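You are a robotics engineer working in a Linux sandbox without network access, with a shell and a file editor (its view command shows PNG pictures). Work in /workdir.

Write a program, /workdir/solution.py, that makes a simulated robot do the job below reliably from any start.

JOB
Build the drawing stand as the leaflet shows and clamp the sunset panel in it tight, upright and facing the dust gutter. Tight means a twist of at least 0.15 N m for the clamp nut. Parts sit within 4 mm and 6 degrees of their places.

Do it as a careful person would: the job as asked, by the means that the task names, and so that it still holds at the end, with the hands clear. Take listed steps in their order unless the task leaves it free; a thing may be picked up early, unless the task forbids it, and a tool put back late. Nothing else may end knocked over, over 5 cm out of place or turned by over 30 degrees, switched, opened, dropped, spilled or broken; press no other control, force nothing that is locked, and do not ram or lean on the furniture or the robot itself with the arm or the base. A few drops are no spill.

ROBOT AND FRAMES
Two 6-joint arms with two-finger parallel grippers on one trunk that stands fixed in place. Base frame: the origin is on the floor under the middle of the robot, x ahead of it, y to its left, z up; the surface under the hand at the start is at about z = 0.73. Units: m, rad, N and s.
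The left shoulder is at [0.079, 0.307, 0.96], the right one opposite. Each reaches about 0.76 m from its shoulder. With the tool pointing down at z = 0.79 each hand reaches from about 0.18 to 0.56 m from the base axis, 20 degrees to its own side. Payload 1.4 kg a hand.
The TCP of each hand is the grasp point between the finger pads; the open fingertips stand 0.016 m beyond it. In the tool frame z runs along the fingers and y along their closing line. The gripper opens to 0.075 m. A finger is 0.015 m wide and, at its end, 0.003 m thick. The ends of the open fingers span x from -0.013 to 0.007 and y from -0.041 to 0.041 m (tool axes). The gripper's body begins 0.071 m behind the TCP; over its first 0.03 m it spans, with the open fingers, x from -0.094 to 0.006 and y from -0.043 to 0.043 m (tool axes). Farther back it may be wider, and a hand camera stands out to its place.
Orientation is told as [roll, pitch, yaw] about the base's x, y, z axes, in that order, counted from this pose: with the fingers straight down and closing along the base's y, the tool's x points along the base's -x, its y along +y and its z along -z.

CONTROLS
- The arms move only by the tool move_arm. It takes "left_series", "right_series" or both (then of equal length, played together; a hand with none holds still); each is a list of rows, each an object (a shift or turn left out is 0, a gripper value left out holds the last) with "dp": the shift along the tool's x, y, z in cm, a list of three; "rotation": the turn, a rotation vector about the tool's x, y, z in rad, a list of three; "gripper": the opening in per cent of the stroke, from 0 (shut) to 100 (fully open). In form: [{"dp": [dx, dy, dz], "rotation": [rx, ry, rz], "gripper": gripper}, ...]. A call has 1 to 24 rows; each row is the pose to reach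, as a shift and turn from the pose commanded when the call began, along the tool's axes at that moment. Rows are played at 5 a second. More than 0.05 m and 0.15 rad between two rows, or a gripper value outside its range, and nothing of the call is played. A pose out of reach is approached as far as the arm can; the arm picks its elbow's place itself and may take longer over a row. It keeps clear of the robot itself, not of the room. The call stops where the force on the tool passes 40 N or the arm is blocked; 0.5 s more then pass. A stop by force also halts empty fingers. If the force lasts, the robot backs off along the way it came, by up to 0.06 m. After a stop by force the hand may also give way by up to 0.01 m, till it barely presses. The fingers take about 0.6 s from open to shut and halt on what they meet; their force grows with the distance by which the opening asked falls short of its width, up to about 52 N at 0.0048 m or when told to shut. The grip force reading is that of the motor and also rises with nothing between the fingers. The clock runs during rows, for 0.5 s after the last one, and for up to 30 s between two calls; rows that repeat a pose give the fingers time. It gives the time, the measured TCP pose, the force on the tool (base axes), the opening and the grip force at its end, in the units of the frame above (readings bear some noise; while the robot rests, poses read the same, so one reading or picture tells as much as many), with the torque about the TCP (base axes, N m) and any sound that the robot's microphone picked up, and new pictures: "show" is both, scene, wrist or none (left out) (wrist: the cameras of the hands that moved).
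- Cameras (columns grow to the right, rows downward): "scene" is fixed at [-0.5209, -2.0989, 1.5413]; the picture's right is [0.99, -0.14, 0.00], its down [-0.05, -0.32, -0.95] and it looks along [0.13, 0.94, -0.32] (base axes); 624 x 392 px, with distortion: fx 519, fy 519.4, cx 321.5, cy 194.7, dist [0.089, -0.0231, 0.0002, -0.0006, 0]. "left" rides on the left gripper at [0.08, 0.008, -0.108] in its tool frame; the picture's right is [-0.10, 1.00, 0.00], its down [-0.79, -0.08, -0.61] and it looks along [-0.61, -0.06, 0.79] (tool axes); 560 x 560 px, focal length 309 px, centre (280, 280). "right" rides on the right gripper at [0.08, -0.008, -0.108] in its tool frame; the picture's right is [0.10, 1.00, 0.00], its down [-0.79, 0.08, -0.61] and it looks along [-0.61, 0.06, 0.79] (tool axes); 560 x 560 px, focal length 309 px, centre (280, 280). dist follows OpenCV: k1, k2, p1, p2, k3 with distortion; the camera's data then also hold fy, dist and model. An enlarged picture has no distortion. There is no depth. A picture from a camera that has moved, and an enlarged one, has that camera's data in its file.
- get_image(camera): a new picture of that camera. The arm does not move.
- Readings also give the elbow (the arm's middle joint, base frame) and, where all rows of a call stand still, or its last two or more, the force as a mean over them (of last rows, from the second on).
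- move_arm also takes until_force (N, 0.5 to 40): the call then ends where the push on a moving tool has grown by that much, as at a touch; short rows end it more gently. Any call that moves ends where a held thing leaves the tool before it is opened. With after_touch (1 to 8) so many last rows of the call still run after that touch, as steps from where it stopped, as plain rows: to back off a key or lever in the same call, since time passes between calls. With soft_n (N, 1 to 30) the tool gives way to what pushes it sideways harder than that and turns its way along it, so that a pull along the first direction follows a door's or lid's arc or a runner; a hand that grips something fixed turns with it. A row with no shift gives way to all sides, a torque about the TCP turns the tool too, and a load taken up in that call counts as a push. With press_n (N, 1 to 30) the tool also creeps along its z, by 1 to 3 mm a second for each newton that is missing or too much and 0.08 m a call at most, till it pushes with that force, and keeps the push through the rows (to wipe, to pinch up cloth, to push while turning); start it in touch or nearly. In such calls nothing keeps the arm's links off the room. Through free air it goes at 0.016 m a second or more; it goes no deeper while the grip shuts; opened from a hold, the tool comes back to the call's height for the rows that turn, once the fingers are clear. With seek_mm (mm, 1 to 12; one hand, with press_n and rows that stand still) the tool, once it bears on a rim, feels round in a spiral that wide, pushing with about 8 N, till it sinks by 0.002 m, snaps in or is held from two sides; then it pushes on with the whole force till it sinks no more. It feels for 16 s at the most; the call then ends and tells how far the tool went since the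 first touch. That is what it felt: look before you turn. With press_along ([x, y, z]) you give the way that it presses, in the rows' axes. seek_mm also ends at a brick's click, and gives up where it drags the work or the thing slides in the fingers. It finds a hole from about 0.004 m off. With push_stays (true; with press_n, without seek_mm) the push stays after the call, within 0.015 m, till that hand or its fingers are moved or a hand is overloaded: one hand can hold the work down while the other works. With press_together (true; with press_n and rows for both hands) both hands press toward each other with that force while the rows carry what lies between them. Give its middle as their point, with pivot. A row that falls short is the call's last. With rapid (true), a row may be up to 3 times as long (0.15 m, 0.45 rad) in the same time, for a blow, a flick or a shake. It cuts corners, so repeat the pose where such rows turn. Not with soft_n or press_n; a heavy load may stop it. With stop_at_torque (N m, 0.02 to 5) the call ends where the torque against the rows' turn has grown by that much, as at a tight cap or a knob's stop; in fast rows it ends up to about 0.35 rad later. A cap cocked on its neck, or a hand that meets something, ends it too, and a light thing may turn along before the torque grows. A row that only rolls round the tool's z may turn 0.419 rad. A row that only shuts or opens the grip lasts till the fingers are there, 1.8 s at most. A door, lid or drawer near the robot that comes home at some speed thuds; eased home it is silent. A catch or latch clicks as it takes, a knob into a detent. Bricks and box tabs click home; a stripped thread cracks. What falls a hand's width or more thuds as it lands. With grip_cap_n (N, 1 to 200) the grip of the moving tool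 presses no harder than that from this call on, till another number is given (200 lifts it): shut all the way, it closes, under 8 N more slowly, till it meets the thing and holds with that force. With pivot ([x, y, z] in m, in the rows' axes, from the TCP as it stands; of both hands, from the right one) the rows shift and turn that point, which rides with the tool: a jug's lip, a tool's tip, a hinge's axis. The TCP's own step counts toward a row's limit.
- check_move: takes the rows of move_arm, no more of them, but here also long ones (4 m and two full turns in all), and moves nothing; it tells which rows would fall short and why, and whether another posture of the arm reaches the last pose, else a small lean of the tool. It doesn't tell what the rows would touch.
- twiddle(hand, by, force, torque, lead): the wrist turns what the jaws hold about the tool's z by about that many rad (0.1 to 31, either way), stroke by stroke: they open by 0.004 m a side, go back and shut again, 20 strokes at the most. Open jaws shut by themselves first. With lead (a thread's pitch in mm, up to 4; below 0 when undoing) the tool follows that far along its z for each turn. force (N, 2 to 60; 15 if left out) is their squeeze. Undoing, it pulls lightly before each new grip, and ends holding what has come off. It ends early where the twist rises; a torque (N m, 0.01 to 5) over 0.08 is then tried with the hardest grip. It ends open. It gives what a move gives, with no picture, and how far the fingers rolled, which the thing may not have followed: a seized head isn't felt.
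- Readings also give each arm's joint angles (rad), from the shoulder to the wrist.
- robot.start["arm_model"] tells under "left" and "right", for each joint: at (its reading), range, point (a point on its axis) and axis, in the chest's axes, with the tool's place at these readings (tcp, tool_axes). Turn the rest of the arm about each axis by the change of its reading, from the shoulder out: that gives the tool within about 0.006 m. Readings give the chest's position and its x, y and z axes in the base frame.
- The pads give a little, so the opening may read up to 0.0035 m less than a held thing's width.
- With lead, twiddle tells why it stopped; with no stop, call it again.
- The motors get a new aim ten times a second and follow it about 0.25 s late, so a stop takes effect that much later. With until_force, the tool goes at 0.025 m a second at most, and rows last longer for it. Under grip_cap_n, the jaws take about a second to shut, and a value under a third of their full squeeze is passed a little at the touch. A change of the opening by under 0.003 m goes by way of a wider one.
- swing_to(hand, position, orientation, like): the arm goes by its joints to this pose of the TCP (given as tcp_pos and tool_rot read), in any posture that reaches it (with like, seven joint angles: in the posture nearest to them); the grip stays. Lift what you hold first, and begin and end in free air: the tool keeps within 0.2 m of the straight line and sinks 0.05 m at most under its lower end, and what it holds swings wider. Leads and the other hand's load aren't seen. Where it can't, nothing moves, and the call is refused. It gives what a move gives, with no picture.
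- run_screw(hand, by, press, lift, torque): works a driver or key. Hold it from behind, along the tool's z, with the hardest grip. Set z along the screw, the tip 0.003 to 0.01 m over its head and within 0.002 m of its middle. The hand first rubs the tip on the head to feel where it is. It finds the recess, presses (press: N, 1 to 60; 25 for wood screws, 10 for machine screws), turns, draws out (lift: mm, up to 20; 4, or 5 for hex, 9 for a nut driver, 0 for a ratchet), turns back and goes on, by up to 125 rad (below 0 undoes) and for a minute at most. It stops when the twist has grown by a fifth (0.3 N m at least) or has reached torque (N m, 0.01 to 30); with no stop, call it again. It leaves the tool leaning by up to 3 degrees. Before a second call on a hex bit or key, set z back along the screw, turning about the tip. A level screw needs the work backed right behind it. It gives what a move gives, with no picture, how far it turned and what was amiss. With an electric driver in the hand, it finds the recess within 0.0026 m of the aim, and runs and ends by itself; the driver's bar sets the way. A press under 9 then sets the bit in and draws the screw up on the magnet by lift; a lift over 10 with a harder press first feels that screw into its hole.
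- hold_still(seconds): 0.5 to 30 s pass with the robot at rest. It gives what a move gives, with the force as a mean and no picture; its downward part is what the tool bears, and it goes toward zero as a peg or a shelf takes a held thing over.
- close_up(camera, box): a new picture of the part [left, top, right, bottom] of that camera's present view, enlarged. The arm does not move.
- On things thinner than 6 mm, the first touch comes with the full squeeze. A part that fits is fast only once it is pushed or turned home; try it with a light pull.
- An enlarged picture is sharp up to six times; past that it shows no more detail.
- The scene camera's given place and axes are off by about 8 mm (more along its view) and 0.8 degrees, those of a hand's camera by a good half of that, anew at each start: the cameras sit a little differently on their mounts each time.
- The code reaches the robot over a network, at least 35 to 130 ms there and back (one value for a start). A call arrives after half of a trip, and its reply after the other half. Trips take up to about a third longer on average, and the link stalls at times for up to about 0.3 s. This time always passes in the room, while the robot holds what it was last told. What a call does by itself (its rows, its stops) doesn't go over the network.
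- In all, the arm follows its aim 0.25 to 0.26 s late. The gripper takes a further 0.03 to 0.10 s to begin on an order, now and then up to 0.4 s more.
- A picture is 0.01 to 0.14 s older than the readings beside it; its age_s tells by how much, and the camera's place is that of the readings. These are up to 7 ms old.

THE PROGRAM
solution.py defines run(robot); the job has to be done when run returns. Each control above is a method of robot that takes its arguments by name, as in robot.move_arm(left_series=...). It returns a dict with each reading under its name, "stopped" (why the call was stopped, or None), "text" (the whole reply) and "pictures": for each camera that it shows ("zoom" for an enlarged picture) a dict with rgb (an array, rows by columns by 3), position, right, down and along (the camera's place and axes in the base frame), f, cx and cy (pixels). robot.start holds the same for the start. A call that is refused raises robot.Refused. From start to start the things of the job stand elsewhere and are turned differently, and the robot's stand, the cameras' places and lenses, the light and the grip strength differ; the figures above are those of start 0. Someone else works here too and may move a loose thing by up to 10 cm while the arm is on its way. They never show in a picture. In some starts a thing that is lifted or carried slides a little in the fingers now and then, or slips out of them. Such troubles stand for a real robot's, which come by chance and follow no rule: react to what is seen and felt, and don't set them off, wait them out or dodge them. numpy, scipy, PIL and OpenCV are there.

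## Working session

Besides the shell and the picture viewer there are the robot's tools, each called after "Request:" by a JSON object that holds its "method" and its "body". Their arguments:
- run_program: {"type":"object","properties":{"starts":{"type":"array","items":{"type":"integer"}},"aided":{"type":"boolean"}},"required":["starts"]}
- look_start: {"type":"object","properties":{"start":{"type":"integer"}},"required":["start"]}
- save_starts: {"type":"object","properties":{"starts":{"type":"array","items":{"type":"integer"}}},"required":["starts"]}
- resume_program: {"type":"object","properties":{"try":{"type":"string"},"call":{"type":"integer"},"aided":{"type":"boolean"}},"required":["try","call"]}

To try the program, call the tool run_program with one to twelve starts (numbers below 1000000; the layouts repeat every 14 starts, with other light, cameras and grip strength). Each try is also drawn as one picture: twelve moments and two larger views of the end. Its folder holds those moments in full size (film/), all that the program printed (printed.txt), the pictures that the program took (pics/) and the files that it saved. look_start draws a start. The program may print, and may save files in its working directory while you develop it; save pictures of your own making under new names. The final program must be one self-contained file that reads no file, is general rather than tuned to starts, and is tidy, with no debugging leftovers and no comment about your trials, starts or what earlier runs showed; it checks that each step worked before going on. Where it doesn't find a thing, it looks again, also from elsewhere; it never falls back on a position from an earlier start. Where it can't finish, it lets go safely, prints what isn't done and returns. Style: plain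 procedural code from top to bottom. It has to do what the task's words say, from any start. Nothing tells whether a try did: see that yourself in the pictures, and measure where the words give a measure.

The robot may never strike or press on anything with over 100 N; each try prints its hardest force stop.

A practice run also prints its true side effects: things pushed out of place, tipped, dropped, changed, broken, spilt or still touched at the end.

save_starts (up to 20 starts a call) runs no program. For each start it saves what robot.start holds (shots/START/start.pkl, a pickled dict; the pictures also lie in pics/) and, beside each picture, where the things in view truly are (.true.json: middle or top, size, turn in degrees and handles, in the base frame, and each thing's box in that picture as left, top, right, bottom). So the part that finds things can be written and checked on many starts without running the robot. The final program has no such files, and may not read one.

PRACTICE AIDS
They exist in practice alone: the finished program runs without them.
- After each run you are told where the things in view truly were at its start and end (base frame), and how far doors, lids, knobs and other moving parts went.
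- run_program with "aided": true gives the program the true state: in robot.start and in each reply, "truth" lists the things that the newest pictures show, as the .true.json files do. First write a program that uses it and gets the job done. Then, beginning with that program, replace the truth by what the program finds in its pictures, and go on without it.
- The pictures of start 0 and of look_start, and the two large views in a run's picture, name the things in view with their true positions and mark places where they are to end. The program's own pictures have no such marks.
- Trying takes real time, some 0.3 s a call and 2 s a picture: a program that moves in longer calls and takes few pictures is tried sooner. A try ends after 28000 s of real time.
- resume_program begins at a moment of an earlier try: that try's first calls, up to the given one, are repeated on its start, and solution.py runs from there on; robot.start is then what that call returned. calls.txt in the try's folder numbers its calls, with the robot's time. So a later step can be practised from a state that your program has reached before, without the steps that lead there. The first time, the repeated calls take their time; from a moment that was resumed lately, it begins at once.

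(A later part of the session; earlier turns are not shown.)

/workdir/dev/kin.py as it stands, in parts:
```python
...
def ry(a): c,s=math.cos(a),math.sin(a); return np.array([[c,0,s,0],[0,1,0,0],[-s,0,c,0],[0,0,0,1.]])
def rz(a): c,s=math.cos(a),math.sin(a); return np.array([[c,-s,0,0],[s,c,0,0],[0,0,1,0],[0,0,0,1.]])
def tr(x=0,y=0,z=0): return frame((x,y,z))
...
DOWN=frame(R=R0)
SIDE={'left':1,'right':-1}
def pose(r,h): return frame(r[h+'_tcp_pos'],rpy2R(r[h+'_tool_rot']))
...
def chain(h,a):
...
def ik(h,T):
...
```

Request:
{"method": "run_program", "body": {"starts": [0,1,2,3,4,5,6], "aided": true}}

```text
start 0: the program ran to its end; ended at 32 s after 38 calls; force stops 0; side effects: none; picture: runs/010_start0/film.png
truly, at the start (base frame, m): stand base middle [0.411, 0.019, 0.759], turned -160.0 degrees; stand post middle [0.467, -0.275, 0.748], turned -180.0 degrees; stand post middle [0.523, -0.275, 0.748], turned -180.0 degrees; head rail middle [0.579, -0.275, 0.762], turned -90.0 degrees; grooved ledge middle [0.409, 0.205, 0.749], turned -175.0 degrees; dust gutter middle [0.545, 0.235, 0.749], turned -90.0 degrees; sunset panel middle [0.659, -0.225, 0.829], turned -90.0 degrees; panel clamp middle [0.672, 0.112, 0.75], turned 14.0 degrees; clamp nut middle [0.592, -0.465, 0.737], turned 171.0 degrees; press nut middle [0.485, 0.4, 0.737], turned -90.0 degrees; press nut middle [0.485, 0.47, 0.737], turned -90.0 degrees; rammer middle [0.552, 0.435, 0.756], turned -90.0 degrees; rammer middle [0.552, 0.383, 0.756], turned -90.0 degrees; rammer middle [0.552, 0.487, 0.756], turned -90.0 degrees; rammer holder middle [0.575, 0.435, 0.74], turned -90.0 degrees; rammer middle [0.598, 0.409, 0.756], turned -90.0 degrees
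truly, at the end (base frame, m): stand base middle [0.411, 0.019, 0.759], turned -160.0 degrees; stand post middle [0.467, -0.275, 0.748], turned -180.0 degrees; stand post middle [0.523, -0.275, 0.748], turned -180.0 degrees; head rail middle [0.579, -0.275, 0.762], turned -90.0 degrees; grooved ledge middle [0.409, 0.205, 0.749], turned -175.0 degrees; dust gutter middle [0.545, 0.235, 0.749], turned -90.0 degrees; sunset panel middle [0.659, -0.225, 0.829], turned -90.0 degrees; panel clamp middle [0.672, 0.112, 0.75], turned 14.0 degrees; clamp nut middle [0.592, -0.465, 0.737], turned 171.0 degrees; press nut middle [0.485, 0.4, 0.737], turned -90.0 degrees; press nut middle [0.485, 0.47, 0.737], turned -90.0 degrees; rammer middle [0.552, 0.383, 0.756], turned -90.0 degrees; rammer middle [0.552, 0.435, 0.756], turned -90.0 degrees; rammer middle [0.552, 0.487, 0.756], turned -90.0 degrees; rammer middle [0.598, 0.409, 0.756], turned -90.0 degrees; rammer holder middle [0.575, 0.435, 0.74], turned -90.0 degrees
48.847861528396606

start 1: the program ran to its end; ended at 31 s after 38 calls; force stops 0; side effects: none; picture: runs/010_start1/film.png
truly, at the start (base frame, m): stand base middle [0.349, 0.023, 0.759], turned -19.0 degrees; stand post middle [0.417, -0.225, 0.748], turned -180.0 degrees; stand post middle [0.473, -0.225, 0.748], turned -180.0 degrees; head rail middle [0.26, -0.277, 0.753], turned 66.0 degrees; grooved ledge middle [0.457, 0.285, 0.751], turned -70.0 degrees; dust gutter middle [0.324, 0.285, 0.74], turned -67.0 degrees; sunset panel middle [0.609, -0.175, 0.829], turned -90.0 degrees; panel clamp middle [0.568, 0.24, 0.75], turned 57.0 degrees; clamp nut middle [0.622, -0.422, 0.737], turned 62.0 degrees; drawing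 board middle [0.632, 0.025, 0.734], turned -90.0 degrees; slotted block middle [0.607, -0.175, 0.753], turned -90.0 degrees
truly, at the end (base frame, m): stand base middle [0.349, 0.023, 0.759], turned -19.0 degrees; stand post middle [0.417, -0.225, 0.748], turned -180.0 degrees; stand post middle [0.473, -0.225, 0.748], turned -180.0 degrees; head rail middle [0.26, -0.277, 0.753], turned 66.0 degrees; grooved ledge middle [0.457, 0.285, 0.751], turned -70.0 degrees; dust gutter middle [0.324, 0.285, 0.74], turned -67.0 degrees; sunset panel middle [0.609, -0.175, 0.829], turned -90.0 degrees; panel clamp middle [0.568, 0.24, 0.75], turned 57.0 degrees; clamp nut middle [0.622, -0.422, 0.737], turned 62.0 degrees; press nut middle [0.435, 0.45, 0.737], turned -90.0 degrees; rammer middle [0.502, 0.433, 0.756], turned -90.0 degrees; press nut middle [0.435, 0.52, 0.737], turned -90.0 degrees; rammer middle [0.502, 0.485, 0.756], turned -90.0 degrees; rammer middle [0.548, 0.459, 0.756], turned -90.0 degrees; rammer middle [0.502, 0.537, 0.756], turned -90.0 degrees; rammer holder middle [0.525, 0.485, 0.74], turned -90.0 degrees
47.70349359512329

start 2: the program ran to its end; ended at 32 s after 38 calls; force stops 0; side effects: none; picture: runs/010_start2/film.png
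truly, at the start (base frame, m): stand base middle [0.433, 0.075, 0.761], turned 81.0 degrees; stand post middle [0.419, -0.185, 0.748], turned 180.0 degrees; stand post middle [0.475, -0.185, 0.748], turned 180.0 degrees; head rail middle [0.613, -0.32, 0.761], turned -30.0 degrees; grooved ledge middle [0.604, 0.166, 0.751], turned -70.0 degrees; dust gutter middle [0.547, 0.378, 0.749], turned -25.0 degrees; sunset panel middle [0.611, -0.135, 0.829], turned -90.0 degrees; panel clamp middle [0.38, 0.276, 0.746], turned 112.0 degrees; clamp nut middle [0.339, -0.134, 0.737], turned 119.0 degrees; drawing board middle [0.634, 0.065, 0.734], turned -90.0 degrees; slotted block middle [0.609, -0.135, 0.753], turned -90.0 degrees
truly, at the end (base frame, m): stand base middle [0.433, 0.075, 0.761], turned 81.0 degrees; stand post middle [0.419, -0.185, 0.748], turned 180.0 degrees; stand post middle [0.475, -0.185, 0.748], turned 180.0 degrees; head rail middle [0.613, -0.32, 0.761], turned -30.0 degrees; grooved ledge middle [0.604, 0.166, 0.751], turned -70.0 degrees; dust gutter middle [0.547, 0.378, 0.749], turned -25.0 degrees; sunset panel middle [0.611, -0.135, 0.829], turned -90.0 degrees; panel clamp middle [0.38, 0.276, 0.746], turned 112.0 degrees; clamp nut middle [0.339, -0.134, 0.737], turned 119.0 degrees; press nut middle [0.435, 0.5, 0.737], turned -90.0 degrees; rammer middle [0.502, 0.483, 0.756], turned -90.0 degrees; rammer middle [0.502, 0.535, 0.756], turned -90.0 degrees; press nut middle [0.435, 0.57, 0.737], turned -90.0 degrees; rammer middle [0.502, 0.587, 0.756], turned -90.0 degrees; rammer holder middle [0.525, 0.535, 0.74], turned -90.0 degrees; rammer middle [0.548, 0.561, 0.756], turned -90.0 degrees
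47.169514894485474

start 3: the program ran to its end; ended at 29 s after 38 calls; force stops 0; side effects: none; picture: runs/010_start3/film.png
truly, at the start (base frame, m): stand base middle [0.423, 0.033, 0.76], turned 3.0 degrees; stand post middle [0.467, -0.175, 0.748], turned -180.0 degrees; stand post middle [0.523, -0.175, 0.748], turned -180.0 degrees; head rail middle [0.579, -0.175, 0.762], turned -90.0 degrees; grooved ledge middle [0.529, 0.35, 0.751], turned -102.0 degrees; dust gutter middle [0.259, 0.29, 0.74], turned -88.0 degrees; sunset panel middle [0.659, -0.125, 0.829], turned -90.0 degrees; panel clamp middle [0.644, 0.346, 0.75], turned -143.0 degrees; clamp nut middle [0.288, -0.126, 0.737], turned -16.0 degrees
truly, at the end (base frame, m): stand base middle [0.423, 0.033, 0.76], turned 3.0 degrees; stand post middle [0.467, -0.175, 0.748], turned -180.0 degrees; stand post middle [0.523, -0.175, 0.748], turned -180.0 degrees; head rail middle [0.579, -0.175, 0.762], turned -90.0 degrees; grooved ledge middle [0.529, 0.35, 0.751], turned -102.0 degrees; dust gutter middle [0.259, 0.29, 0.74], turned -88.0 degrees; sunset panel middle [0.659, -0.125, 0.829], turned -90.0 degrees; panel clamp middle [0.644, 0.346, 0.75], turned -143.0 degrees; clamp nut middle [0.288, -0.126, 0.737], turned -16.0 degrees; press nut middle [0.485, 0.5, 0.737], turned -90.0 degrees; rammer middle [0.552, 0.483, 0.756], turned -90.0 degrees; press nut middle [0.485, 0.57, 0.737], turned -90.0 degrees; rammer middle [0.552, 0.535, 0.756], turned -90.0 degrees; rammer middle [0.598, 0.509, 0.756], turned -90.0 degrees; rammer middle [0.552, 0.587, 0.756], turned -90.0 degrees; rammer holder middle [0.575, 0.535, 0.74], turned -90.0 degrees
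47.828131675720215

start 4: the program ran to its end; ended at 30 s after 38 calls; force stops 0; side effects: none; picture: runs/010_start4/film.png
truly, at the start (base frame, m): stand base middle [0.354, 0.014, 0.76], turned -39.0 degrees; stand post middle [0.417, -0.238, 0.748], turned -178.0 degrees; stand post middle [0.473, -0.236, 0.748], turned -178.0 degrees; head rail middle [0.645, -0.397, 0.759], turned -38.0 degrees; grooved ledge middle [0.352, 0.265, 0.75], turned -50.0 degrees; dust gutter middle [0.474, 0.275, 0.749], turned -88.0 degrees; sunset panel middle [0.607, -0.18, 0.829], turned -88.0 degrees; panel clamp middle [0.552, 0.324, 0.75], turned 161.0 degrees; clamp nut middle [0.621, -0.024, 0.746], turned -118.0 degrees; slotted block middle [0.605, -0.18, 0.753], turned -88.0 degrees; drawing board middle [0.621, 0.021, 0.734], turned -88.0 degrees; drawing stand leaflet middle [0.75, 0.146, 0.872], turned -88.0 degrees
truly, at the end (base frame, m): stand base middle [0.354, 0.014, 0.76], turned -39.0 degrees; stand post middle [0.417, -0.238, 0.748], turned -178.0 degrees; stand post middle [0.473, -0.236, 0.748], turned -178.0 degrees; head rail middle [0.645, -0.397, 0.759], turned -38.0 degrees; grooved ledge middle [0.352, 0.265, 0.75], turned -50.0 degrees; dust gutter middle [0.474, 0.275, 0.749], turned -88.0 degrees; sunset panel middle [0.607, -0.18, 0.829], turned -88.0 degrees; panel clamp middle [0.552, 0.324, 0.75], turned 161.0 degrees; clamp nut middle [0.621, -0.024, 0.746], turned -118.0 degrees; press nut middle [0.435, 0.5, 0.737], turned -90.0 degrees; rammer middle [0.502, 0.483, 0.756], turned -90.0 degrees; rammer middle [0.502, 0.535, 0.756], turned -90.0 degrees; press nut middle [0.435, 0.57, 0.737],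 turned -90.0 degrees; rammer middle [0.548, 0.509, 0.756], turned -90.0 degrees; rammer holder middle [0.525, 0.535, 0.74], turned -90.0 degrees; rammer middle [0.502, 0.587, 0.756], turned -90.0 degrees
46.78395438194275

start 5: the program ran to its end; ended at 31 s after 38 calls; force stops 0; side effects: none; picture: runs/010_start5/film.png
truly, at the start (base frame, m): stand base middle [0.376, -0.084, 0.76], turned 179.0 degrees; stand post middle [0.417, -0.325, 0.748], turned -180.0 degrees; stand post middle [0.473, -0.325, 0.748], turned -180.0 degrees; head rail middle [0.262, -0.266, 0.753], turned -132.0 degrees; grooved ledge middle [0.353, 0.112, 0.748], turned -132.0 degrees; dust gutter middle [0.495, 0.185, 0.749], turned -90.0 degrees; sunset panel middle [0.609, -0.275, 0.829], turned -90.0 degrees; panel clamp middle [0.579, 0.082, 0.75], turned -58.0 degrees; clamp nut middle [0.536, -0.441, 0.746], turned -33.0 degrees; slotted block middle [0.607, -0.275, 0.753], turned -90.0 degrees; press nut middle [0.435, 0.35, 0.737], turned -90.0 degrees; drawing board middle [0.632, -0.075, 0.734], turned -90.0 degrees; rammer middle [0.502, 0.333, 0.756], turned -90.0 degrees
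truly, at the end (base frame, m): stand base middle [0.376, -0.084, 0.76], turned 179.0 degrees; stand post middle [0.417, -0.325, 0.748], turned -180.0 degrees; stand post middle [0.473, -0.325, 0.748], turned -180.0 degrees; head rail middle [0.262, -0.266, 0.753], turned -132.0 degrees; grooved ledge middle [0.353, 0.112, 0.748], turned -132.0 degrees; dust gutter middle [0.495, 0.185, 0.749], turned -90.0 degrees; sunset panel middle [0.609, -0.275, 0.829], turned -90.0 degrees; panel clamp middle [0.579, 0.082, 0.75], turned -58.0 degrees; clamp nut middle [0.536, -0.441, 0.746], turned -33.0 degrees; press nut middle [0.435, 0.35, 0.737], turned -90.0 degrees; press nut middle [0.435, 0.42, 0.737], turned -90.0 degrees; rammer middle [0.502, 0.333, 0.756], turned -90.0 degrees; rammer middle [0.502, 0.385, 0.756], turned -90.0 degrees; rammer middle [0.502, 0.437, 0.756], turned -90.0 degrees; rammer middle [0.548, 0.359, 0.756], turned -90.0 degrees; rammer holder middle [0.525, 0.385, 0.74], turned -90.0 degrees
48.75403094291687

start 6: the program ran to its end; ended at 30 s after 38 calls; force stops 0; side effects: none; picture: runs/010_start6/film.png
truly, at the start (base frame, m): stand base middle [0.344, -0.092, 0.76], turned 6.0 degrees; stand post middle [0.379, -0.329, 0.748], turned 177.0 degrees; stand post middle [0.435, -0.332, 0.748], turned 177.0 degrees; head rail middle [0.491, -0.335, 0.762], turned -93.0 degrees; grooved ledge middle [0.547, -0.016, 0.751], turned -78.0 degrees; dust gutter middle [0.31, 0.127, 0.744], turned -121.0 degrees; sunset panel middle [0.573, -0.29, 0.829], turned -93.0 degrees; panel clamp middle [0.495, 0.254, 0.75], turned 20.0 degrees; clamp nut middle [0.648, -0.433, 0.746], turned 121.0 degrees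; drawing board middle [0.607, -0.091, 0.734], turned -93.0 degrees
truly, at the end (base frame, m): stand base middle [0.344, -0.092, 0.76], turned 6.0 degrees; stand post middle [0.379, -0.329, 0.748], turned 177.0 degrees; stand post middle [0.435, -0.332, 0.748], turned 177.0 degrees; head rail middle [0.491, -0.335, 0.762], turned -93.0 degrees; grooved ledge middle [0.547, -0.016, 0.751], turned -78.0 degrees; dust gutter middle [0.31, 0.127, 0.744], turned -121.0 degrees; sunset panel middle [0.573, -0.29, 0.829], turned -93.0 degrees; panel clamp middle [0.495, 0.254, 0.75], turned 20.0 degrees; clamp nut middle [0.648, -0.433, 0.746], turned 121.0 degrees; press nut middle [0.435, 0.35, 0.737], turned -90.0 degrees; press nut middle [0.435, 0.42, 0.737], turned -90.0 degrees; rammer middle [0.502, 0.333, 0.756], turned -90.0 degrees; rammer middle [0.502, 0.385, 0.756], turned -90.0 degrees; rammer middle [0.502, 0.437, 0.756], turned -90.0 degrees; rammer middle [0.548, 0.359, 0.756], turned -90.0 degrees; rammer holder middle [0.525, 0.385, 0.74], turned -90.0 degrees
45.268208742141724
```

Request:
{"method": "run_program", "body": {"starts": [7,8,9,10,11,12,13], "aided": true}}

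```text
start 7: the program ran to its end; ended at 32 s after 38 calls; force stops 0; side effects: none; picture: runs/011_start7/film.png
truly, at the start (base frame, m): stand base middle [0.351, 0.027, 0.759], turned 47.0 degrees; stand post middle [0.417, -0.225, 0.748], turned -180.0 degrees; stand post middle [0.473, -0.225, 0.748], turned -180.0 degrees; head rail middle [0.529, -0.225, 0.762], turned -90.0 degrees; grooved ledge middle [0.408, 0.335, 0.751], turned 102.0 degrees; dust gutter middle [0.563, 0.075, 0.749], turned -83.0 degrees; sunset panel middle [0.609, -0.175, 0.829], turned -90.0 degrees; panel clamp middle [0.509, 0.321, 0.75], turned -75.0 degrees; clamp nut middle [0.661, -0.395, 0.737], turned -137.0 degrees
truly, at the end (base frame, m): stand base middle [0.351, 0.027, 0.759], turned 47.0 degrees; stand post middle [0.417, -0.225, 0.748], turned -180.0 degrees; stand post middle [0.473, -0.225, 0.748], turned -180.0 degrees; head rail middle [0.529, -0.225, 0.762], turned -90.0 degrees; grooved ledge middle [0.408, 0.335, 0.751], turned 102.0 degrees; dust gutter middle [0.563, 0.075, 0.749], turned -83.0 degrees; sunset panel middle [0.609, -0.175, 0.829], turned -90.0 degrees; panel clamp middle [0.509, 0.321, 0.75], turned -75.0 degrees; clamp nut middle [0.661, -0.395, 0.737], turned -137.0 degrees; press nut middle [0.435, 0.45, 0.737], turned -90.0 degrees; rammer middle [0.502, 0.433, 0.756], turned -90.0 degrees; press nut middle [0.435, 0.52, 0.737], turned -90.0 degrees; rammer middle [0.502, 0.485, 0.756], turned -90.0 degrees; rammer middle [0.548, 0.459, 0.756], turned -90.0 degrees; rammer middle [0.502, 0.537, 0.756], turned -90.0 degrees; rammer holder middle [0.525, 0.485, 0.74], turned -90.0 degrees
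47.8325879573822

start 8: the program ran to its end; ended at 32 s after 38 calls; force stops 0; side effects: none; picture: runs/011_start8/film.png
truly, at the start (base frame, m): stand base middle [0.509, 0.11, 0.761], turned 6.0 degrees; stand post middle [0.477, -0.123, 0.748], turned 180.0 degrees; stand post middle [0.533, -0.123, 0.748], turned 180.0 degrees; head rail middle [0.573, -0.328, 0.753], turned 161.0 degrees; grooved ledge middle [0.349, 0.39, 0.742], turned -89.0 degrees; dust gutter middle [0.557, 0.387, 0.749], turned -90.0 degrees; sunset panel middle [0.669, -0.074, 0.829], turned -90.0 degrees; panel clamp middle [0.665, 0.327, 0.75], turned -117.0 degrees; clamp nut middle [0.702, -0.192, 0.746], turned -59.0 degrees
truly, at the end (base frame, m): stand base middle [0.509, 0.11, 0.761], turned 6.0 degrees; stand post middle [0.477, -0.123, 0.748], turned 180.0 degrees; stand post middle [0.533, -0.123, 0.748], turned 180.0 degrees; head rail middle [0.573, -0.328, 0.753], turned 161.0 degrees; grooved ledge middle [0.349, 0.39, 0.742], turned -89.0 degrees; dust gutter middle [0.557, 0.387, 0.749], turned -90.0 degrees; sunset panel middle [0.669, -0.074, 0.829], turned -90.0 degrees; panel clamp middle [0.665, 0.327, 0.75], turned -117.0 degrees; clamp nut middle [0.702, -0.192, 0.746], turned -59.0 degrees; press nut middle [0.485, 0.55, 0.737], turned -90.0 degrees; rammer middle [0.552, 0.533, 0.756], turned -90.0 degrees; press nut middle [0.485, 0.62, 0.737], turned -90.0 degrees; rammer middle [0.552, 0.585, 0.756], turned -90.0 degrees
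46.82038068771362

start 9: the program ran to its end; ended at 31 s after 38 calls; force stops 0; side effects: none; picture: runs/011_start9/film.png
truly, at the start (base frame, m): stand base middle [0.418, 0.059, 0.76], turned -176.0 degrees; stand post middle [0.462, -0.186, 0.748], turned 180.0 degrees; stand post middle [0.518, -0.187, 0.748], turned 180.0 degrees; head rail middle [0.629, -0.323, 0.761], turned 36.0 degrees; grooved ledge middle [0.417, 0.252, 0.749], turned 53.0 degrees; dust gutter middle [0.556, 0.278, 0.749], turned 107.0 degrees; sunset panel middle [0.654, -0.137, 0.829], turned -90.0 degrees; panel clamp middle [0.463, 0.398, 0.75], turned 138.0 degrees; clamp nut middle [0.499, -0.304, 0.746], turned 127.0 degrees; drawing board middle [0.677, 0.063, 0.734], turned -90.0 degrees
truly, at the end (base frame, m): stand base middle [0.418, 0.059, 0.76], turned -176.0 degrees; stand post middle [0.462, -0.186, 0.748], turned 180.0 degrees; stand post middle [0.518, -0.187, 0.748], turned 180.0 degrees; head rail middle [0.629, -0.323, 0.761], turned 36.0 degrees; grooved ledge middle [0.417, 0.252, 0.749], turned 53.0 degrees; dust gutter middle [0.556, 0.278, 0.749], turned 107.0 degrees; sunset panel middle [0.654, -0.137, 0.829], turned -90.0 degrees; panel clamp middle [0.463, 0.398, 0.75], turned 138.0 degrees; clamp nut middle [0.499, -0.304, 0.746], turned 127.0 degrees; press nut middle [0.485, 0.5, 0.737], turned -90.0 degrees; rammer middle [0.552, 0.483, 0.756], turned -90.0 degrees; press nut middle [0.485, 0.57, 0.737], turned -90.0 degrees; rammer middle [0.552, 0.535, 0.756], turned -90.0 degrees; rammer middle [0.598, 0.509, 0.756], turned -90.0 degrees; rammer middle [0.552, 0.587, 0.756], turned -90.0 degrees; rammer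 holder middle [0.575, 0.535, 0.74], turned -90.0 degrees
51.83361482620239

start 10: the program ran to its end; ended at 32 s after 38 calls; force stops 0; side effects: none; picture: runs/011_start10/film.png
truly, at the start (base frame, m): stand base middle [0.432, 0.056, 0.761], turned 174.0 degrees; stand post middle [0.467, -0.175, 0.748], turned -180.0 degrees; stand post middle [0.523, -0.175, 0.748], turned -180.0 degrees; head rail middle [0.652, -0.335, 0.759], turned -46.0 degrees; grooved ledge middle [0.426, 0.393, 0.75], turned -130.0 degrees; dust gutter middle [0.545, 0.335, 0.749], turned -90.0 degrees; sunset panel middle [0.659, -0.125, 0.829], turned -90.0 degrees; panel clamp middle [0.672, 0.154, 0.75], turned 159.0 degrees; clamp nut middle [0.387, -0.079, 0.737], turned -166.0 degrees; drawing board middle [0.682, 0.075, 0.734], turned -90.0 degrees
truly, at the end (base frame, m): stand base middle [0.432, 0.056, 0.761], turned 174.0 degrees; stand post middle [0.467, -0.175, 0.748], turned -180.0 degrees; stand post middle [0.523, -0.175, 0.748], turned -180.0 degrees; head rail middle [0.652, -0.335, 0.759], turned -46.0 degrees; grooved ledge middle [0.426, 0.393, 0.75], turned -130.0 degrees; dust gutter middle [0.545, 0.335, 0.749], turned -90.0 degrees; sunset panel middle [0.659, -0.125, 0.829], turned -90.0 degrees; panel clamp middle [0.672, 0.154, 0.75], turned 159.0 degrees; clamp nut middle [0.387, -0.079, 0.737], turned -166.0 degrees; press nut middle [0.485, 0.5, 0.737], turned -90.0 degrees; rammer middle [0.552, 0.483, 0.756], turned -90.0 degrees; press nut middle [0.485, 0.57, 0.737], turned -90.0 degrees; rammer middle [0.552, 0.535, 0.756], turned -90.0 degrees; rammer middle [0.598, 0.509, 0.756], turned -90.0 degrees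; rammer middle [0.552, 0.587, 0.756], turned -90.0 degrees; rammer holder middle [0.575, 0.535, 0.74], turned -90.0 degrees
53.94424271583557

start 11: the program ran to its end; ended at 31 s after 38 calls; force stops 0; side effects: none; picture: runs/011_start11/film.png
truly, at the start (base frame, m): stand base middle [0.433, 0.035, 0.761], turned 179.0 degrees; stand post middle [0.417, -0.275, 0.748], turned -180.0 degrees; stand post middle [0.473, -0.275, 0.748], turned -180.0 degrees; head rail middle [0.529, -0.275, 0.762], turned -90.0 degrees; grooved ledge middle [0.34, 0.257, 0.748], turned 0.0 degrees; dust gutter middle [0.559, 0.247, 0.749], turned 105.0 degrees; sunset panel middle [0.609, -0.225, 0.829], turned -90.0 degrees; panel clamp middle [0.328, 0.158, 0.741], turned 40.0 degrees; clamp nut middle [0.512, -0.494, 0.737], turned 98.0 degrees; slotted block middle [0.607, -0.225, 0.753], turned -90.0 degrees
truly, at the end (base frame, m): stand base middle [0.433, 0.035, 0.761], turned 179.0 degrees; stand post middle [0.417, -0.275, 0.748], turned -180.0 degrees; stand post middle [0.473, -0.275, 0.748], turned -180.0 degrees; head rail middle [0.529, -0.275, 0.762], turned -90.0 degrees; grooved ledge middle [0.34, 0.257, 0.748], turned 0.0 degrees; dust gutter middle [0.559, 0.247, 0.749], turned 105.0 degrees; sunset panel middle [0.609, -0.225, 0.829], turned -90.0 degrees; panel clamp middle [0.328, 0.158, 0.741], turned 40.0 degrees; clamp nut middle [0.512, -0.494, 0.737], turned 98.0 degrees; press nut middle [0.435, 0.4, 0.737], turned -90.0 degrees; rammer middle [0.502, 0.383, 0.756], turned -90.0 degrees; press nut middle [0.435, 0.47, 0.737], turned -90.0 degrees; rammer middle [0.502, 0.435, 0.756], turned -90.0 degrees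; rammer middle [0.548, 0.409, 0.756], turned -90.0 degrees; rammer holder middle [0.525, 0.435, 0.74], turned -90.0 degrees; slotted block middle [0.607, -0.225, 0.753], turned -90.0 degrees
51.81420969963074

start 12: the program ran to its end; ended at 30 s after 38 calls; force stops 0; side effects: none; picture: runs/011_start12/film.png
truly, at the start (base frame, m): stand base middle [0.439, -0.037, 0.761], turned 16.0 degrees; stand post middle [0.467, -0.275, 0.748], turned -180.0 degrees; stand post middle [0.523, -0.275, 0.748], turned -180.0 degrees; head rail middle [0.745, -0.348, 0.762], turned 94.0 degrees; grooved ledge middle [0.477, 0.235, 0.751], turned -90.0 degrees; dust gutter middle [0.598, 0.248, 0.749], turned -106.0 degrees; sunset panel middle [0.659, -0.225, 0.829], turned -90.0 degrees; panel clamp middle [0.359, 0.212, 0.741], turned -99.0 degrees; clamp nut middle [0.55, -0.406, 0.739], turned 103.0 degrees; press nut middle [0.485, 0.4, 0.737], turned -90.0 degrees; press nut middle [0.485, 0.47, 0.737], turned -90.0 degrees; rammer middle [0.552, 0.435, 0.756], turned -90.0 degrees; rammer middle [0.552, 0.383, 0.756], turned -90.0 degrees; rammer middle [0.552, 0.487, 0.756], turned -90.0 degrees; rammer holder middle [0.575, 0.435, 0.74], turned -90.0 degrees; rammer middle [0.598, 0.409, 0.756], turned -90.0 degrees
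truly, at the end (base frame, m): stand base middle [0.439, -0.037, 0.761], turned 16.0 degrees; stand post middle [0.467, -0.275, 0.748], turned -180.0 degrees; stand post middle [0.523, -0.275, 0.748], turned -180.0 degrees; head rail middle [0.745, -0.348, 0.762], turned 94.0 degrees; grooved ledge middle [0.477, 0.235, 0.751], turned -90.0 degrees; dust gutter middle [0.598, 0.248, 0.749], turned -106.0 degrees; sunset panel middle [0.659, -0.225, 0.829], turned -90.0 degrees; panel clamp middle [0.359, 0.212, 0.741], turned -99.0 degrees; clamp nut middle [0.55, -0.406, 0.739], turned 103.0 degrees; press nut middle [0.485, 0.4, 0.737], turned -90.0 degrees; press nut middle [0.485, 0.47, 0.737], turned -90.0 degrees; rammer middle [0.552, 0.383, 0.756], turned -90.0 degrees; rammer middle [0.552, 0.435, 0.756], turned -90.0 degrees; rammer middle [0.598, 0.409, 0.756], turned -90.0 degrees; rammer holder middle [0.575, 0.435, 0.74], turned -90.0 degrees
49.542911529541016

start 13: the program ran to its end; ended at 32 s after 38 calls; force stops 0; side effects: none; picture: runs/011_start13/film.png
truly, at the start (base frame, m): stand base middle [0.525, 0.053, 0.761], turned 3.0 degrees; stand post middle [0.483, -0.192, 0.748], turned -179.0 degrees; stand post middle [0.539, -0.191, 0.748], turned -179.0 degrees; head rail middle [0.604, -0.332, 0.761], turned -81.0 degrees; grooved ledge middle [0.346, 0.259, 0.742], turned -126.0 degrees; dust gutter middle [0.484, 0.337, 0.749], turned 105.0 degrees; sunset panel middle [0.674, -0.138, 0.829], turned -89.0 degrees; panel clamp middle [0.673, 0.201, 0.75], turned 101.0 degrees; clamp nut middle [0.334, -0.026, 0.737], turned -49.0 degrees; slotted block middle [0.672, -0.138, 0.753], turned -89.0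 degrees
truly, at the end (base frame, m): stand base middle [0.525, 0.053, 0.761], turned 3.0 degrees; stand post middle [0.483, -0.192, 0.748], turned -179.0 degrees; stand post middle [0.539, -0.191, 0.748], turned -179.0 degrees; head rail middle [0.604, -0.332, 0.761], turned -81.0 degrees; grooved ledge middle [0.346, 0.259, 0.742], turned -126.0 degrees; dust gutter middle [0.484, 0.337, 0.749], turned 105.0 degrees; sunset panel middle [0.674, -0.138, 0.829], turned -89.0 degrees; panel clamp middle [0.673, 0.201, 0.75], turned 101.0 degrees; clamp nut middle [0.334, -0.026, 0.737], turned -49.0 degrees; press nut middle [0.485, 0.5, 0.737], turned -90.0 degrees; rammer middle [0.552, 0.483, 0.756], turned -90.0 degrees; press nut middle [0.485, 0.57, 0.737], turned -90.0 degrees; rammer middle [0.552, 0.535, 0.756], turned -90.0 degrees; rammer middle [0.598, 0.509, 0.756], turned -90.0 degrees; rammer middle [0.552, 0.587, 0.756], turned -90.0 degrees; rammer holder middle [0.575, 0.535, 0.74], turned -90.0 degrees
46.9824800491333
```

```bash
cd /workdir && mkdir -p tmp && cat > dev/mont.py <<'E'
import numpy as np,cv2
from PIL import Image
def mont(ims,cols,name,size=None):
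    if size: ims=[cv2.resize(i,(size,int(size*i.shape[0]/i.shape[1])),interpolation=cv2.INTER_AREA) for i in ims]
    h=max(i.shape[0] for i in ims);w=max(i.shape[1] for i in ims)
    rows=-(-len(ims)//cols);o=np.zeros((rows*h,cols*w,3),np.uint8)
    for k,i in enumerate(ims): o[k//cols*h:k//cols*h+i.shape[0],k%cols*w:k%cols*w+i.shape[1]]=i
    Image.fromarray(o).save(name)
E
cd dev && python -c "
import pickle;from mont import *
s,l=pickle.load(open('../runs/010_start2/log.pkl','rb'))
mont([p['rgb'] for h,r,p in l],4,'../tmp/a.png',450)"
```

```text
(no output)
```

View /workdir/tmp/a.png

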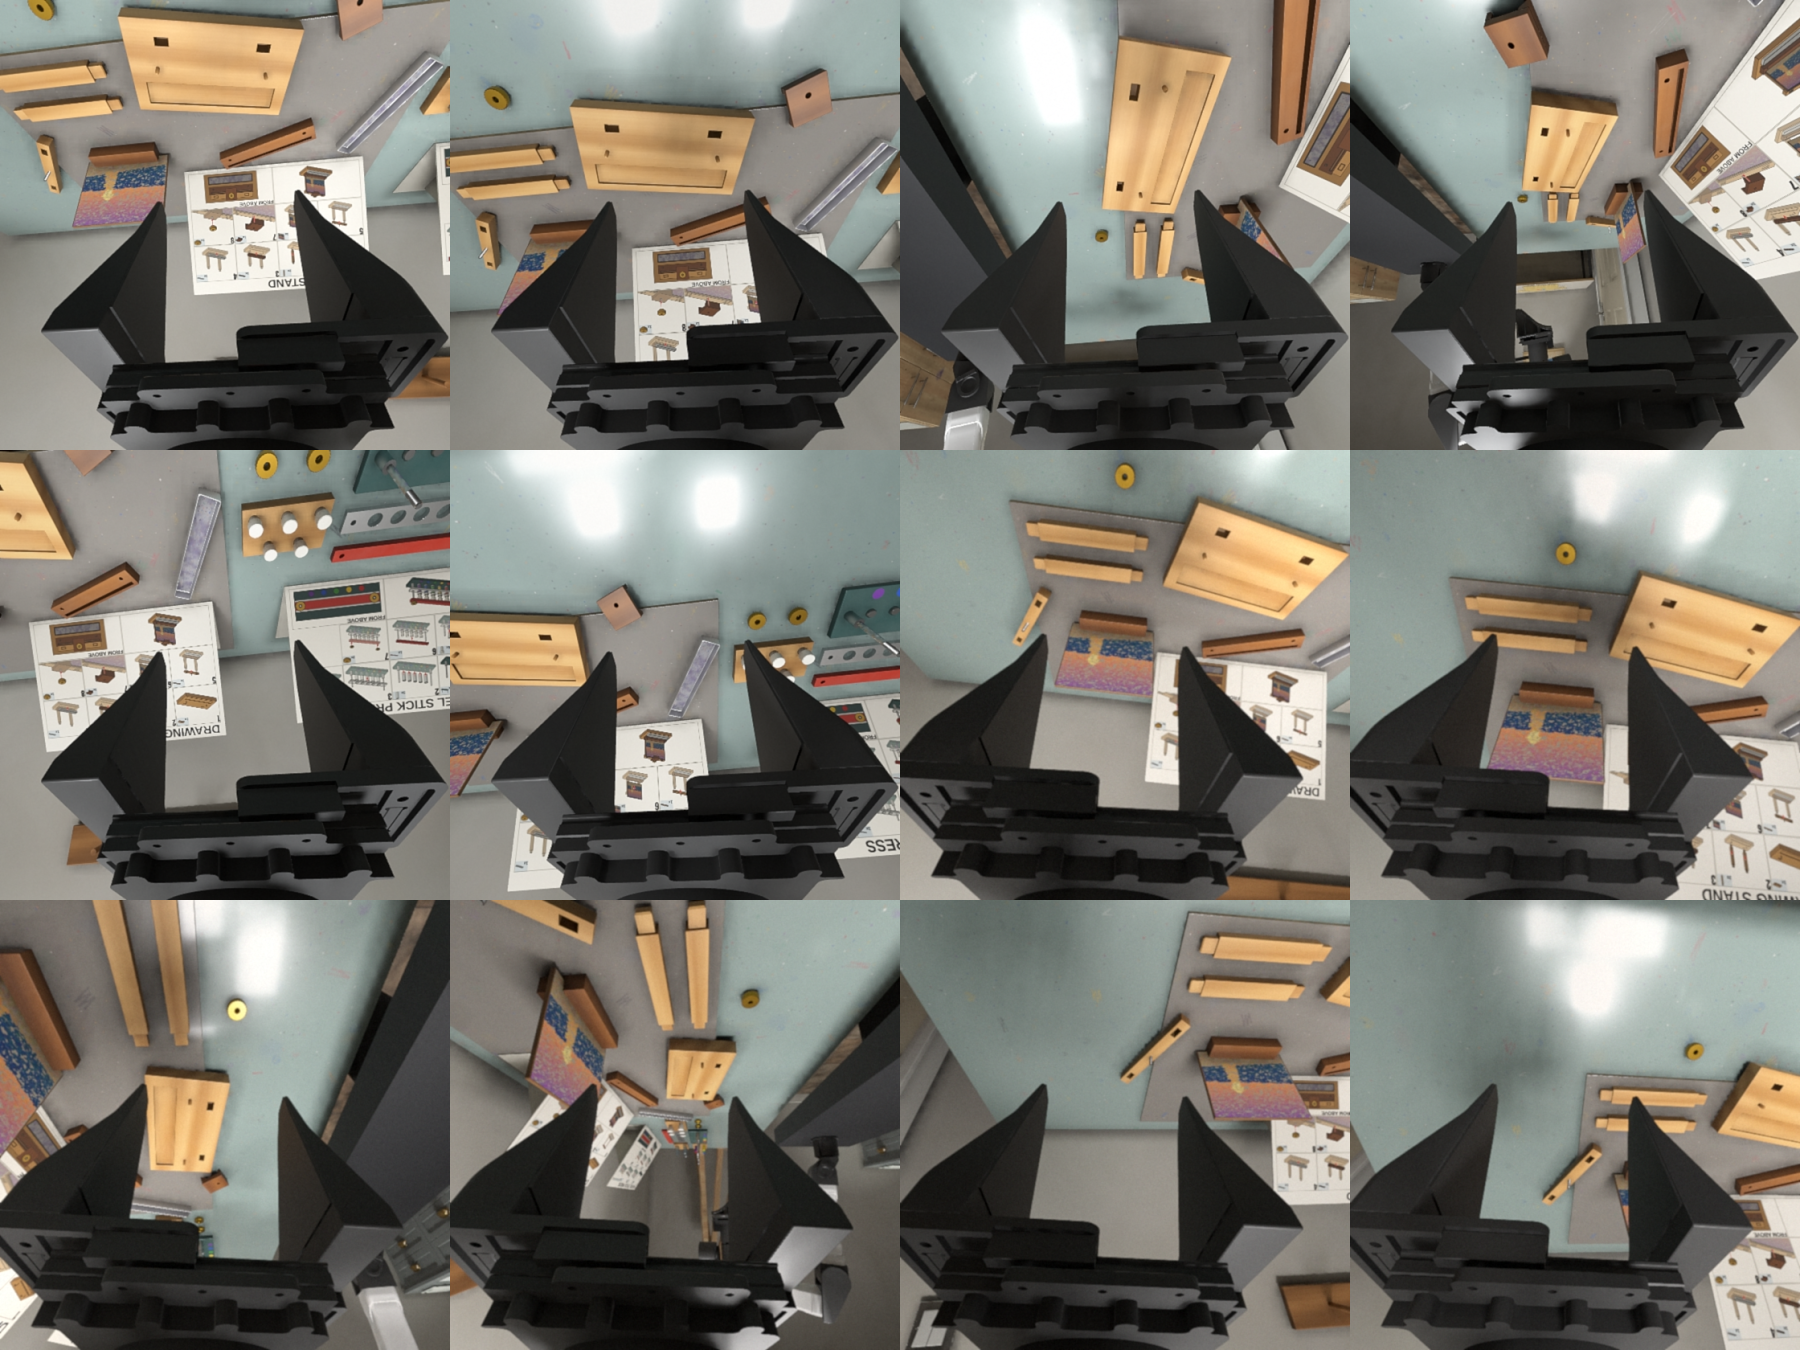

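```bash
cd /workdir/dev && ls ../runs/009_start2 ../runs/010_start2 && python -c "
import pickle;from kin import *
np.set_printoptions(precision=4,suppress=True,linewidth=160)
s,l=pickle.load(open('../runs/010_start2/log.pkl','rb'))
h,r,p=l[0]
print({k:v for k,v in r.items() if k not in('truth','text','pictures')});print({k:v for k,v in p.items() if k!='rgb'})
M=[(1,1.4,(0,0,.13)),(2,1.0,(.12,0,.05)),(3,.47,(.06,0,0)),(4,.4,(.02,0,0)),(5,.6,(.08,0,-.02))];AX=[2,1,1,1,2,0]
def tau(h,a):
    F=chain(h,a);t=np.zeros(6)
    for k,m,c in M:
        P=F[k][:3,:3]@c+F[k][:3,3]
        for j in range(k+1): t[j]+=F[j][:3,AX[j]]@np.cross(P-F[j][:3,3],[0,0,-9.81*m])
    return t
import glob
X=[];Y=[]
for f in sorted(glob.glob('../runs/01[01]_*/log.pkl')):
    s,l=pickle.load(open(f,'rb'))
    for i,(h,r,p) in enumerate(l):
        x,y,z,yaw,tilt=[(.33,.10,1.08,0,.36),(.33,.10,1.0,0,.1),(.38,.16,1.0,-1.5,.15),(.42,.34,1.0,-1.4,.6),(.38,.42,1.08,0,.42),(.3,.36,1.02,0,0)][i%6];sg=SIDE[h]
        T=tr(x,y*sg,z)@rz(yaw*sg)@ry(-tilt)@DOWN
        a=ik(h,T)[0];b=ik(h,pose(r,h))[0];X.append(tau(h,b));Y.append(b-a)
        if 'start2' in f: print(b-a,X[-1],pose(r,h)[:3,3]-T[:3,3])
X=np.array(X);Y=np.array(Y)
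for j in range(6):
    c=np.linalg.lstsq(np.c_[X[:,j],np.ones(len(X))],Y[:,j],rcond=None)[0];print(j,c,(Y[:,j]-c[0]*X[:,j]-c[1]).std())
"; cat ../runs/009_start2/printed.txt | head -60; ls -la --time-style=full-iso ../runs/010_start*/log.pkl ../runs/011_start*/log.pkl | cut -c40-
```

```text
../runs/009_start2:
calls.txt
film
film.png
log.pkl
pics
printed.txt
solution.py

../runs/010_start2:
calls.txt
film
film.png
log.pkl
pics
printed.txt
solution.py
{'stopped': None, 'time_s': 5.0, 'left_tcp_pos': [0.3299, 0.0992, 1.0803], 'left_tool_rot': [-0.008, -0.358, -0.002], 'left_force': [-2.7, 1.6, -1.7], 'left_mean force': [-1.69, 1.56, -2.22], 'left_moment': [-0.02, -0.02, -0.01], 'left_grip_width': 0.075, 'left_gripper_force': 0.2, 'left_joint angles': [0.668, 0.194, 0.0, 1.196, 1.463, 1.782, 0.634], 'left_elbow': [0.115, 0.256, 1.219], 'right_tcp_pos': [0.3002, -0.3612, 1.0197], 'right_tool_rot': [-0.007, -0.002, -0.002], 'right_force': [0.7, 0.7, 1.3], 'right_mean force': [1.33, -0.14, 0.69], 'right_moment': [-0.04, -0.02, -0.01], 'right_grip_width': 0.075, 'right_gripper_force': 0.1, 'right_joint angles': [-0.208, 0.079, 0.0, 1.587, 1.475, 1.578, -0.208], 'right_elbow': [0.1001, -0.308, 1.223], 'chest position': [-0.0, 0.0, 0.96], 'chest axes': [[1.0, 0.0, 0.0], [0.0, 1.0, 0.0], [0.0, 0.0, 1.0]]}
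{'position': array([0.2167, 0.1085, 1.1536]), 'right': array([0.0963, 0.995 , 0.0275]), 'down': array([ 0.524 , -0.0741,  0.8485]), 'along': array([ 0.8463, -0.0673, -0.5284]), 'f': 309.2, 'cx': 280.0, 'cy': 280.0, 'age_s': 0.034}
[ 0.0019 -0.0014  0.0007 -0.0033 -0.0087  0.0045] [ 0.      6.3133  4.7429  0.355  -0.0454  0.0009] [-0.0001 -0.0008  0.0003]
[ 0.0005  0.0017 -0.0074  0.0071  0.0019 -0.0036] [ 0.      7.4086  4.8558  0.0297  0.0339 -0.0002] [0.0002 0.0003 0.0013]
[ 0.001  -0.0009  0.0039 -0.0013  0.0037 -0.0028] [ 0.      7.4431  4.8846  0.0561 -0.0314 -0.    ] [-0.0002  0.0011 -0.0006]
[ 0.0007 -0.0021 -0.0004 -0.0051  0.0043 -0.0053] [ 0.      7.7776  4.7574 -0.0776  0.2093 -0.0005] [0.0007 0.0012 0.0005]
[ 0.0003  0.0038 -0.0022  0.0053  0.0016  0.0032] [ 0.      6.0409  4.9339  0.4805  0.0399 -0.    ] [-0.0006  0.0003 -0.0009]
[-0.0011  0.0014 -0.0022 -0.0027 -0.0028  0.0039] [ 0.      5.3599  4.7049 -0.1097 -0.0232  0.0002] [ 0.0013 -0.0003  0.    ]
[-0.0016  0.0002 -0.0006  0.0011  0.0058 -0.0032] [ 0.      6.3197  4.7366  0.3479  0.0468 -0.0003] [-0.0004  0.0001  0.    ]
[-0.0005 -0.0032  0.0022 -0.005  -0.0018  0.0011] [ 0.      7.386   4.871   0.041  -0.0338 -0.0002] [0.0008 0.     0.0004]
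[ 0.0009 -0.0029  0.0033 -0.0035 -0.0053  0.0022] [0.     7.4331 4.8899 0.0635 0.0323 0.0006] [ 0.0002 -0.0005  0.0002]
[-0.0001 -0.0006  0.0001 -0.0608 -0.0069  0.0023] [ 0.      7.8724  4.8412  0.0047 -0.2084  0.007 ] [ 0.0134 -0.0049 -0.0004]
[-0.0004 -0.0004  0.0038  0.002   0.0057 -0.0012] [ 0.      6.0123  4.9395  0.4826 -0.0437 -0.0008] [-0.0007  0.0011 -0.001 ]
[-0.0014  0.0031 -0.0029  0.0013  0.0068 -0.0044] [ 0.      5.3669  4.6981 -0.1174  0.0211 -0.0008] [ 0.0006  0.0005 -0.0001]
0 [0.     0.0002] 0.0011765566086584139
1 [-0.0014  0.009 ] 0.0021565898856406975
2 [ 0.003  -0.0143] 0.002927252829066334
3 [ 0.0082 -0.0021] 0.005606945580926134
4 [ 0.0289 -0.0001] 0.004365844059925729
5 [ 3.0925 -0.0002] 0.0038813695886602837
every row is in reach
every row is in reach
0 [ 0.57 -0.16 -0.18] [0.61 0.47 0.75] [-0.31  0.17  0.77 -2.42 -2.54  0.19] [2.02 5.14 4.6  4.39 0.85 4.15]
0.002 [0.21 0.16 0.  ] [0.35 0.36 0.37] [ 0.9   1.88 -2.28  1.39 -2.03  0.73] [0.42 2.44 2.31 1.68 1.21 3.63]
0.004 [-0.28  0.02 -0.47] [0.49 0.3  0.35] [0.07 1.36 0.11 0.1  1.03 0.58] [1.1  1.12 2.3  1.36 1.01 1.95]
0.008 [-0.14  0.34 -0.17] [0.63 0.43 0.24] [ 0.38  0.06  0.35 -1.32  0.98  2.05] [1.07 1.35 2.29 1.92 1.08 1.83]
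12-23 00:56:43.376556416 +0000 ../runs/010_start0/log.pkl
12-23 00:56:40.312556553 +0000 ../runs/010_start1/log.pkl
12-23 00:55:59.604558381 +0000 ../runs/010_start2/log.pkl
12-23 00:55:57.444558478 +0000 ../runs/010_start3/log.pkl
12-23 00:55:59.292558395 +0000 ../runs/010_start4/log.pkl
12-23 00:55:58.930744568 +0000 ../runs/010_start5/log.pkl
12-23 00:56:38.836556619 +0000 ../runs/010_start6/log.pkl
12-23 00:58:42.396551071 +0000 ../runs/011_start10/log.pkl
12-23 00:58:39.368551207 +0000 ../runs/011_start11/log.pkl
12-23 00:58:37.884551273 +0000 ../runs/011_start12/log.pkl
12-23 00:59:19.392549409 +0000 ../runs/011_start13/log.pkl
12-23 00:59:20.488549360 +0000 ../runs/011_start7/log.pkl
12-23 00:59:19.640549398 +0000 ../runs/011_start8/log.pkl
12-23 00:58:39.352551207 +0000 ../runs/011_start9/log.pkl
```

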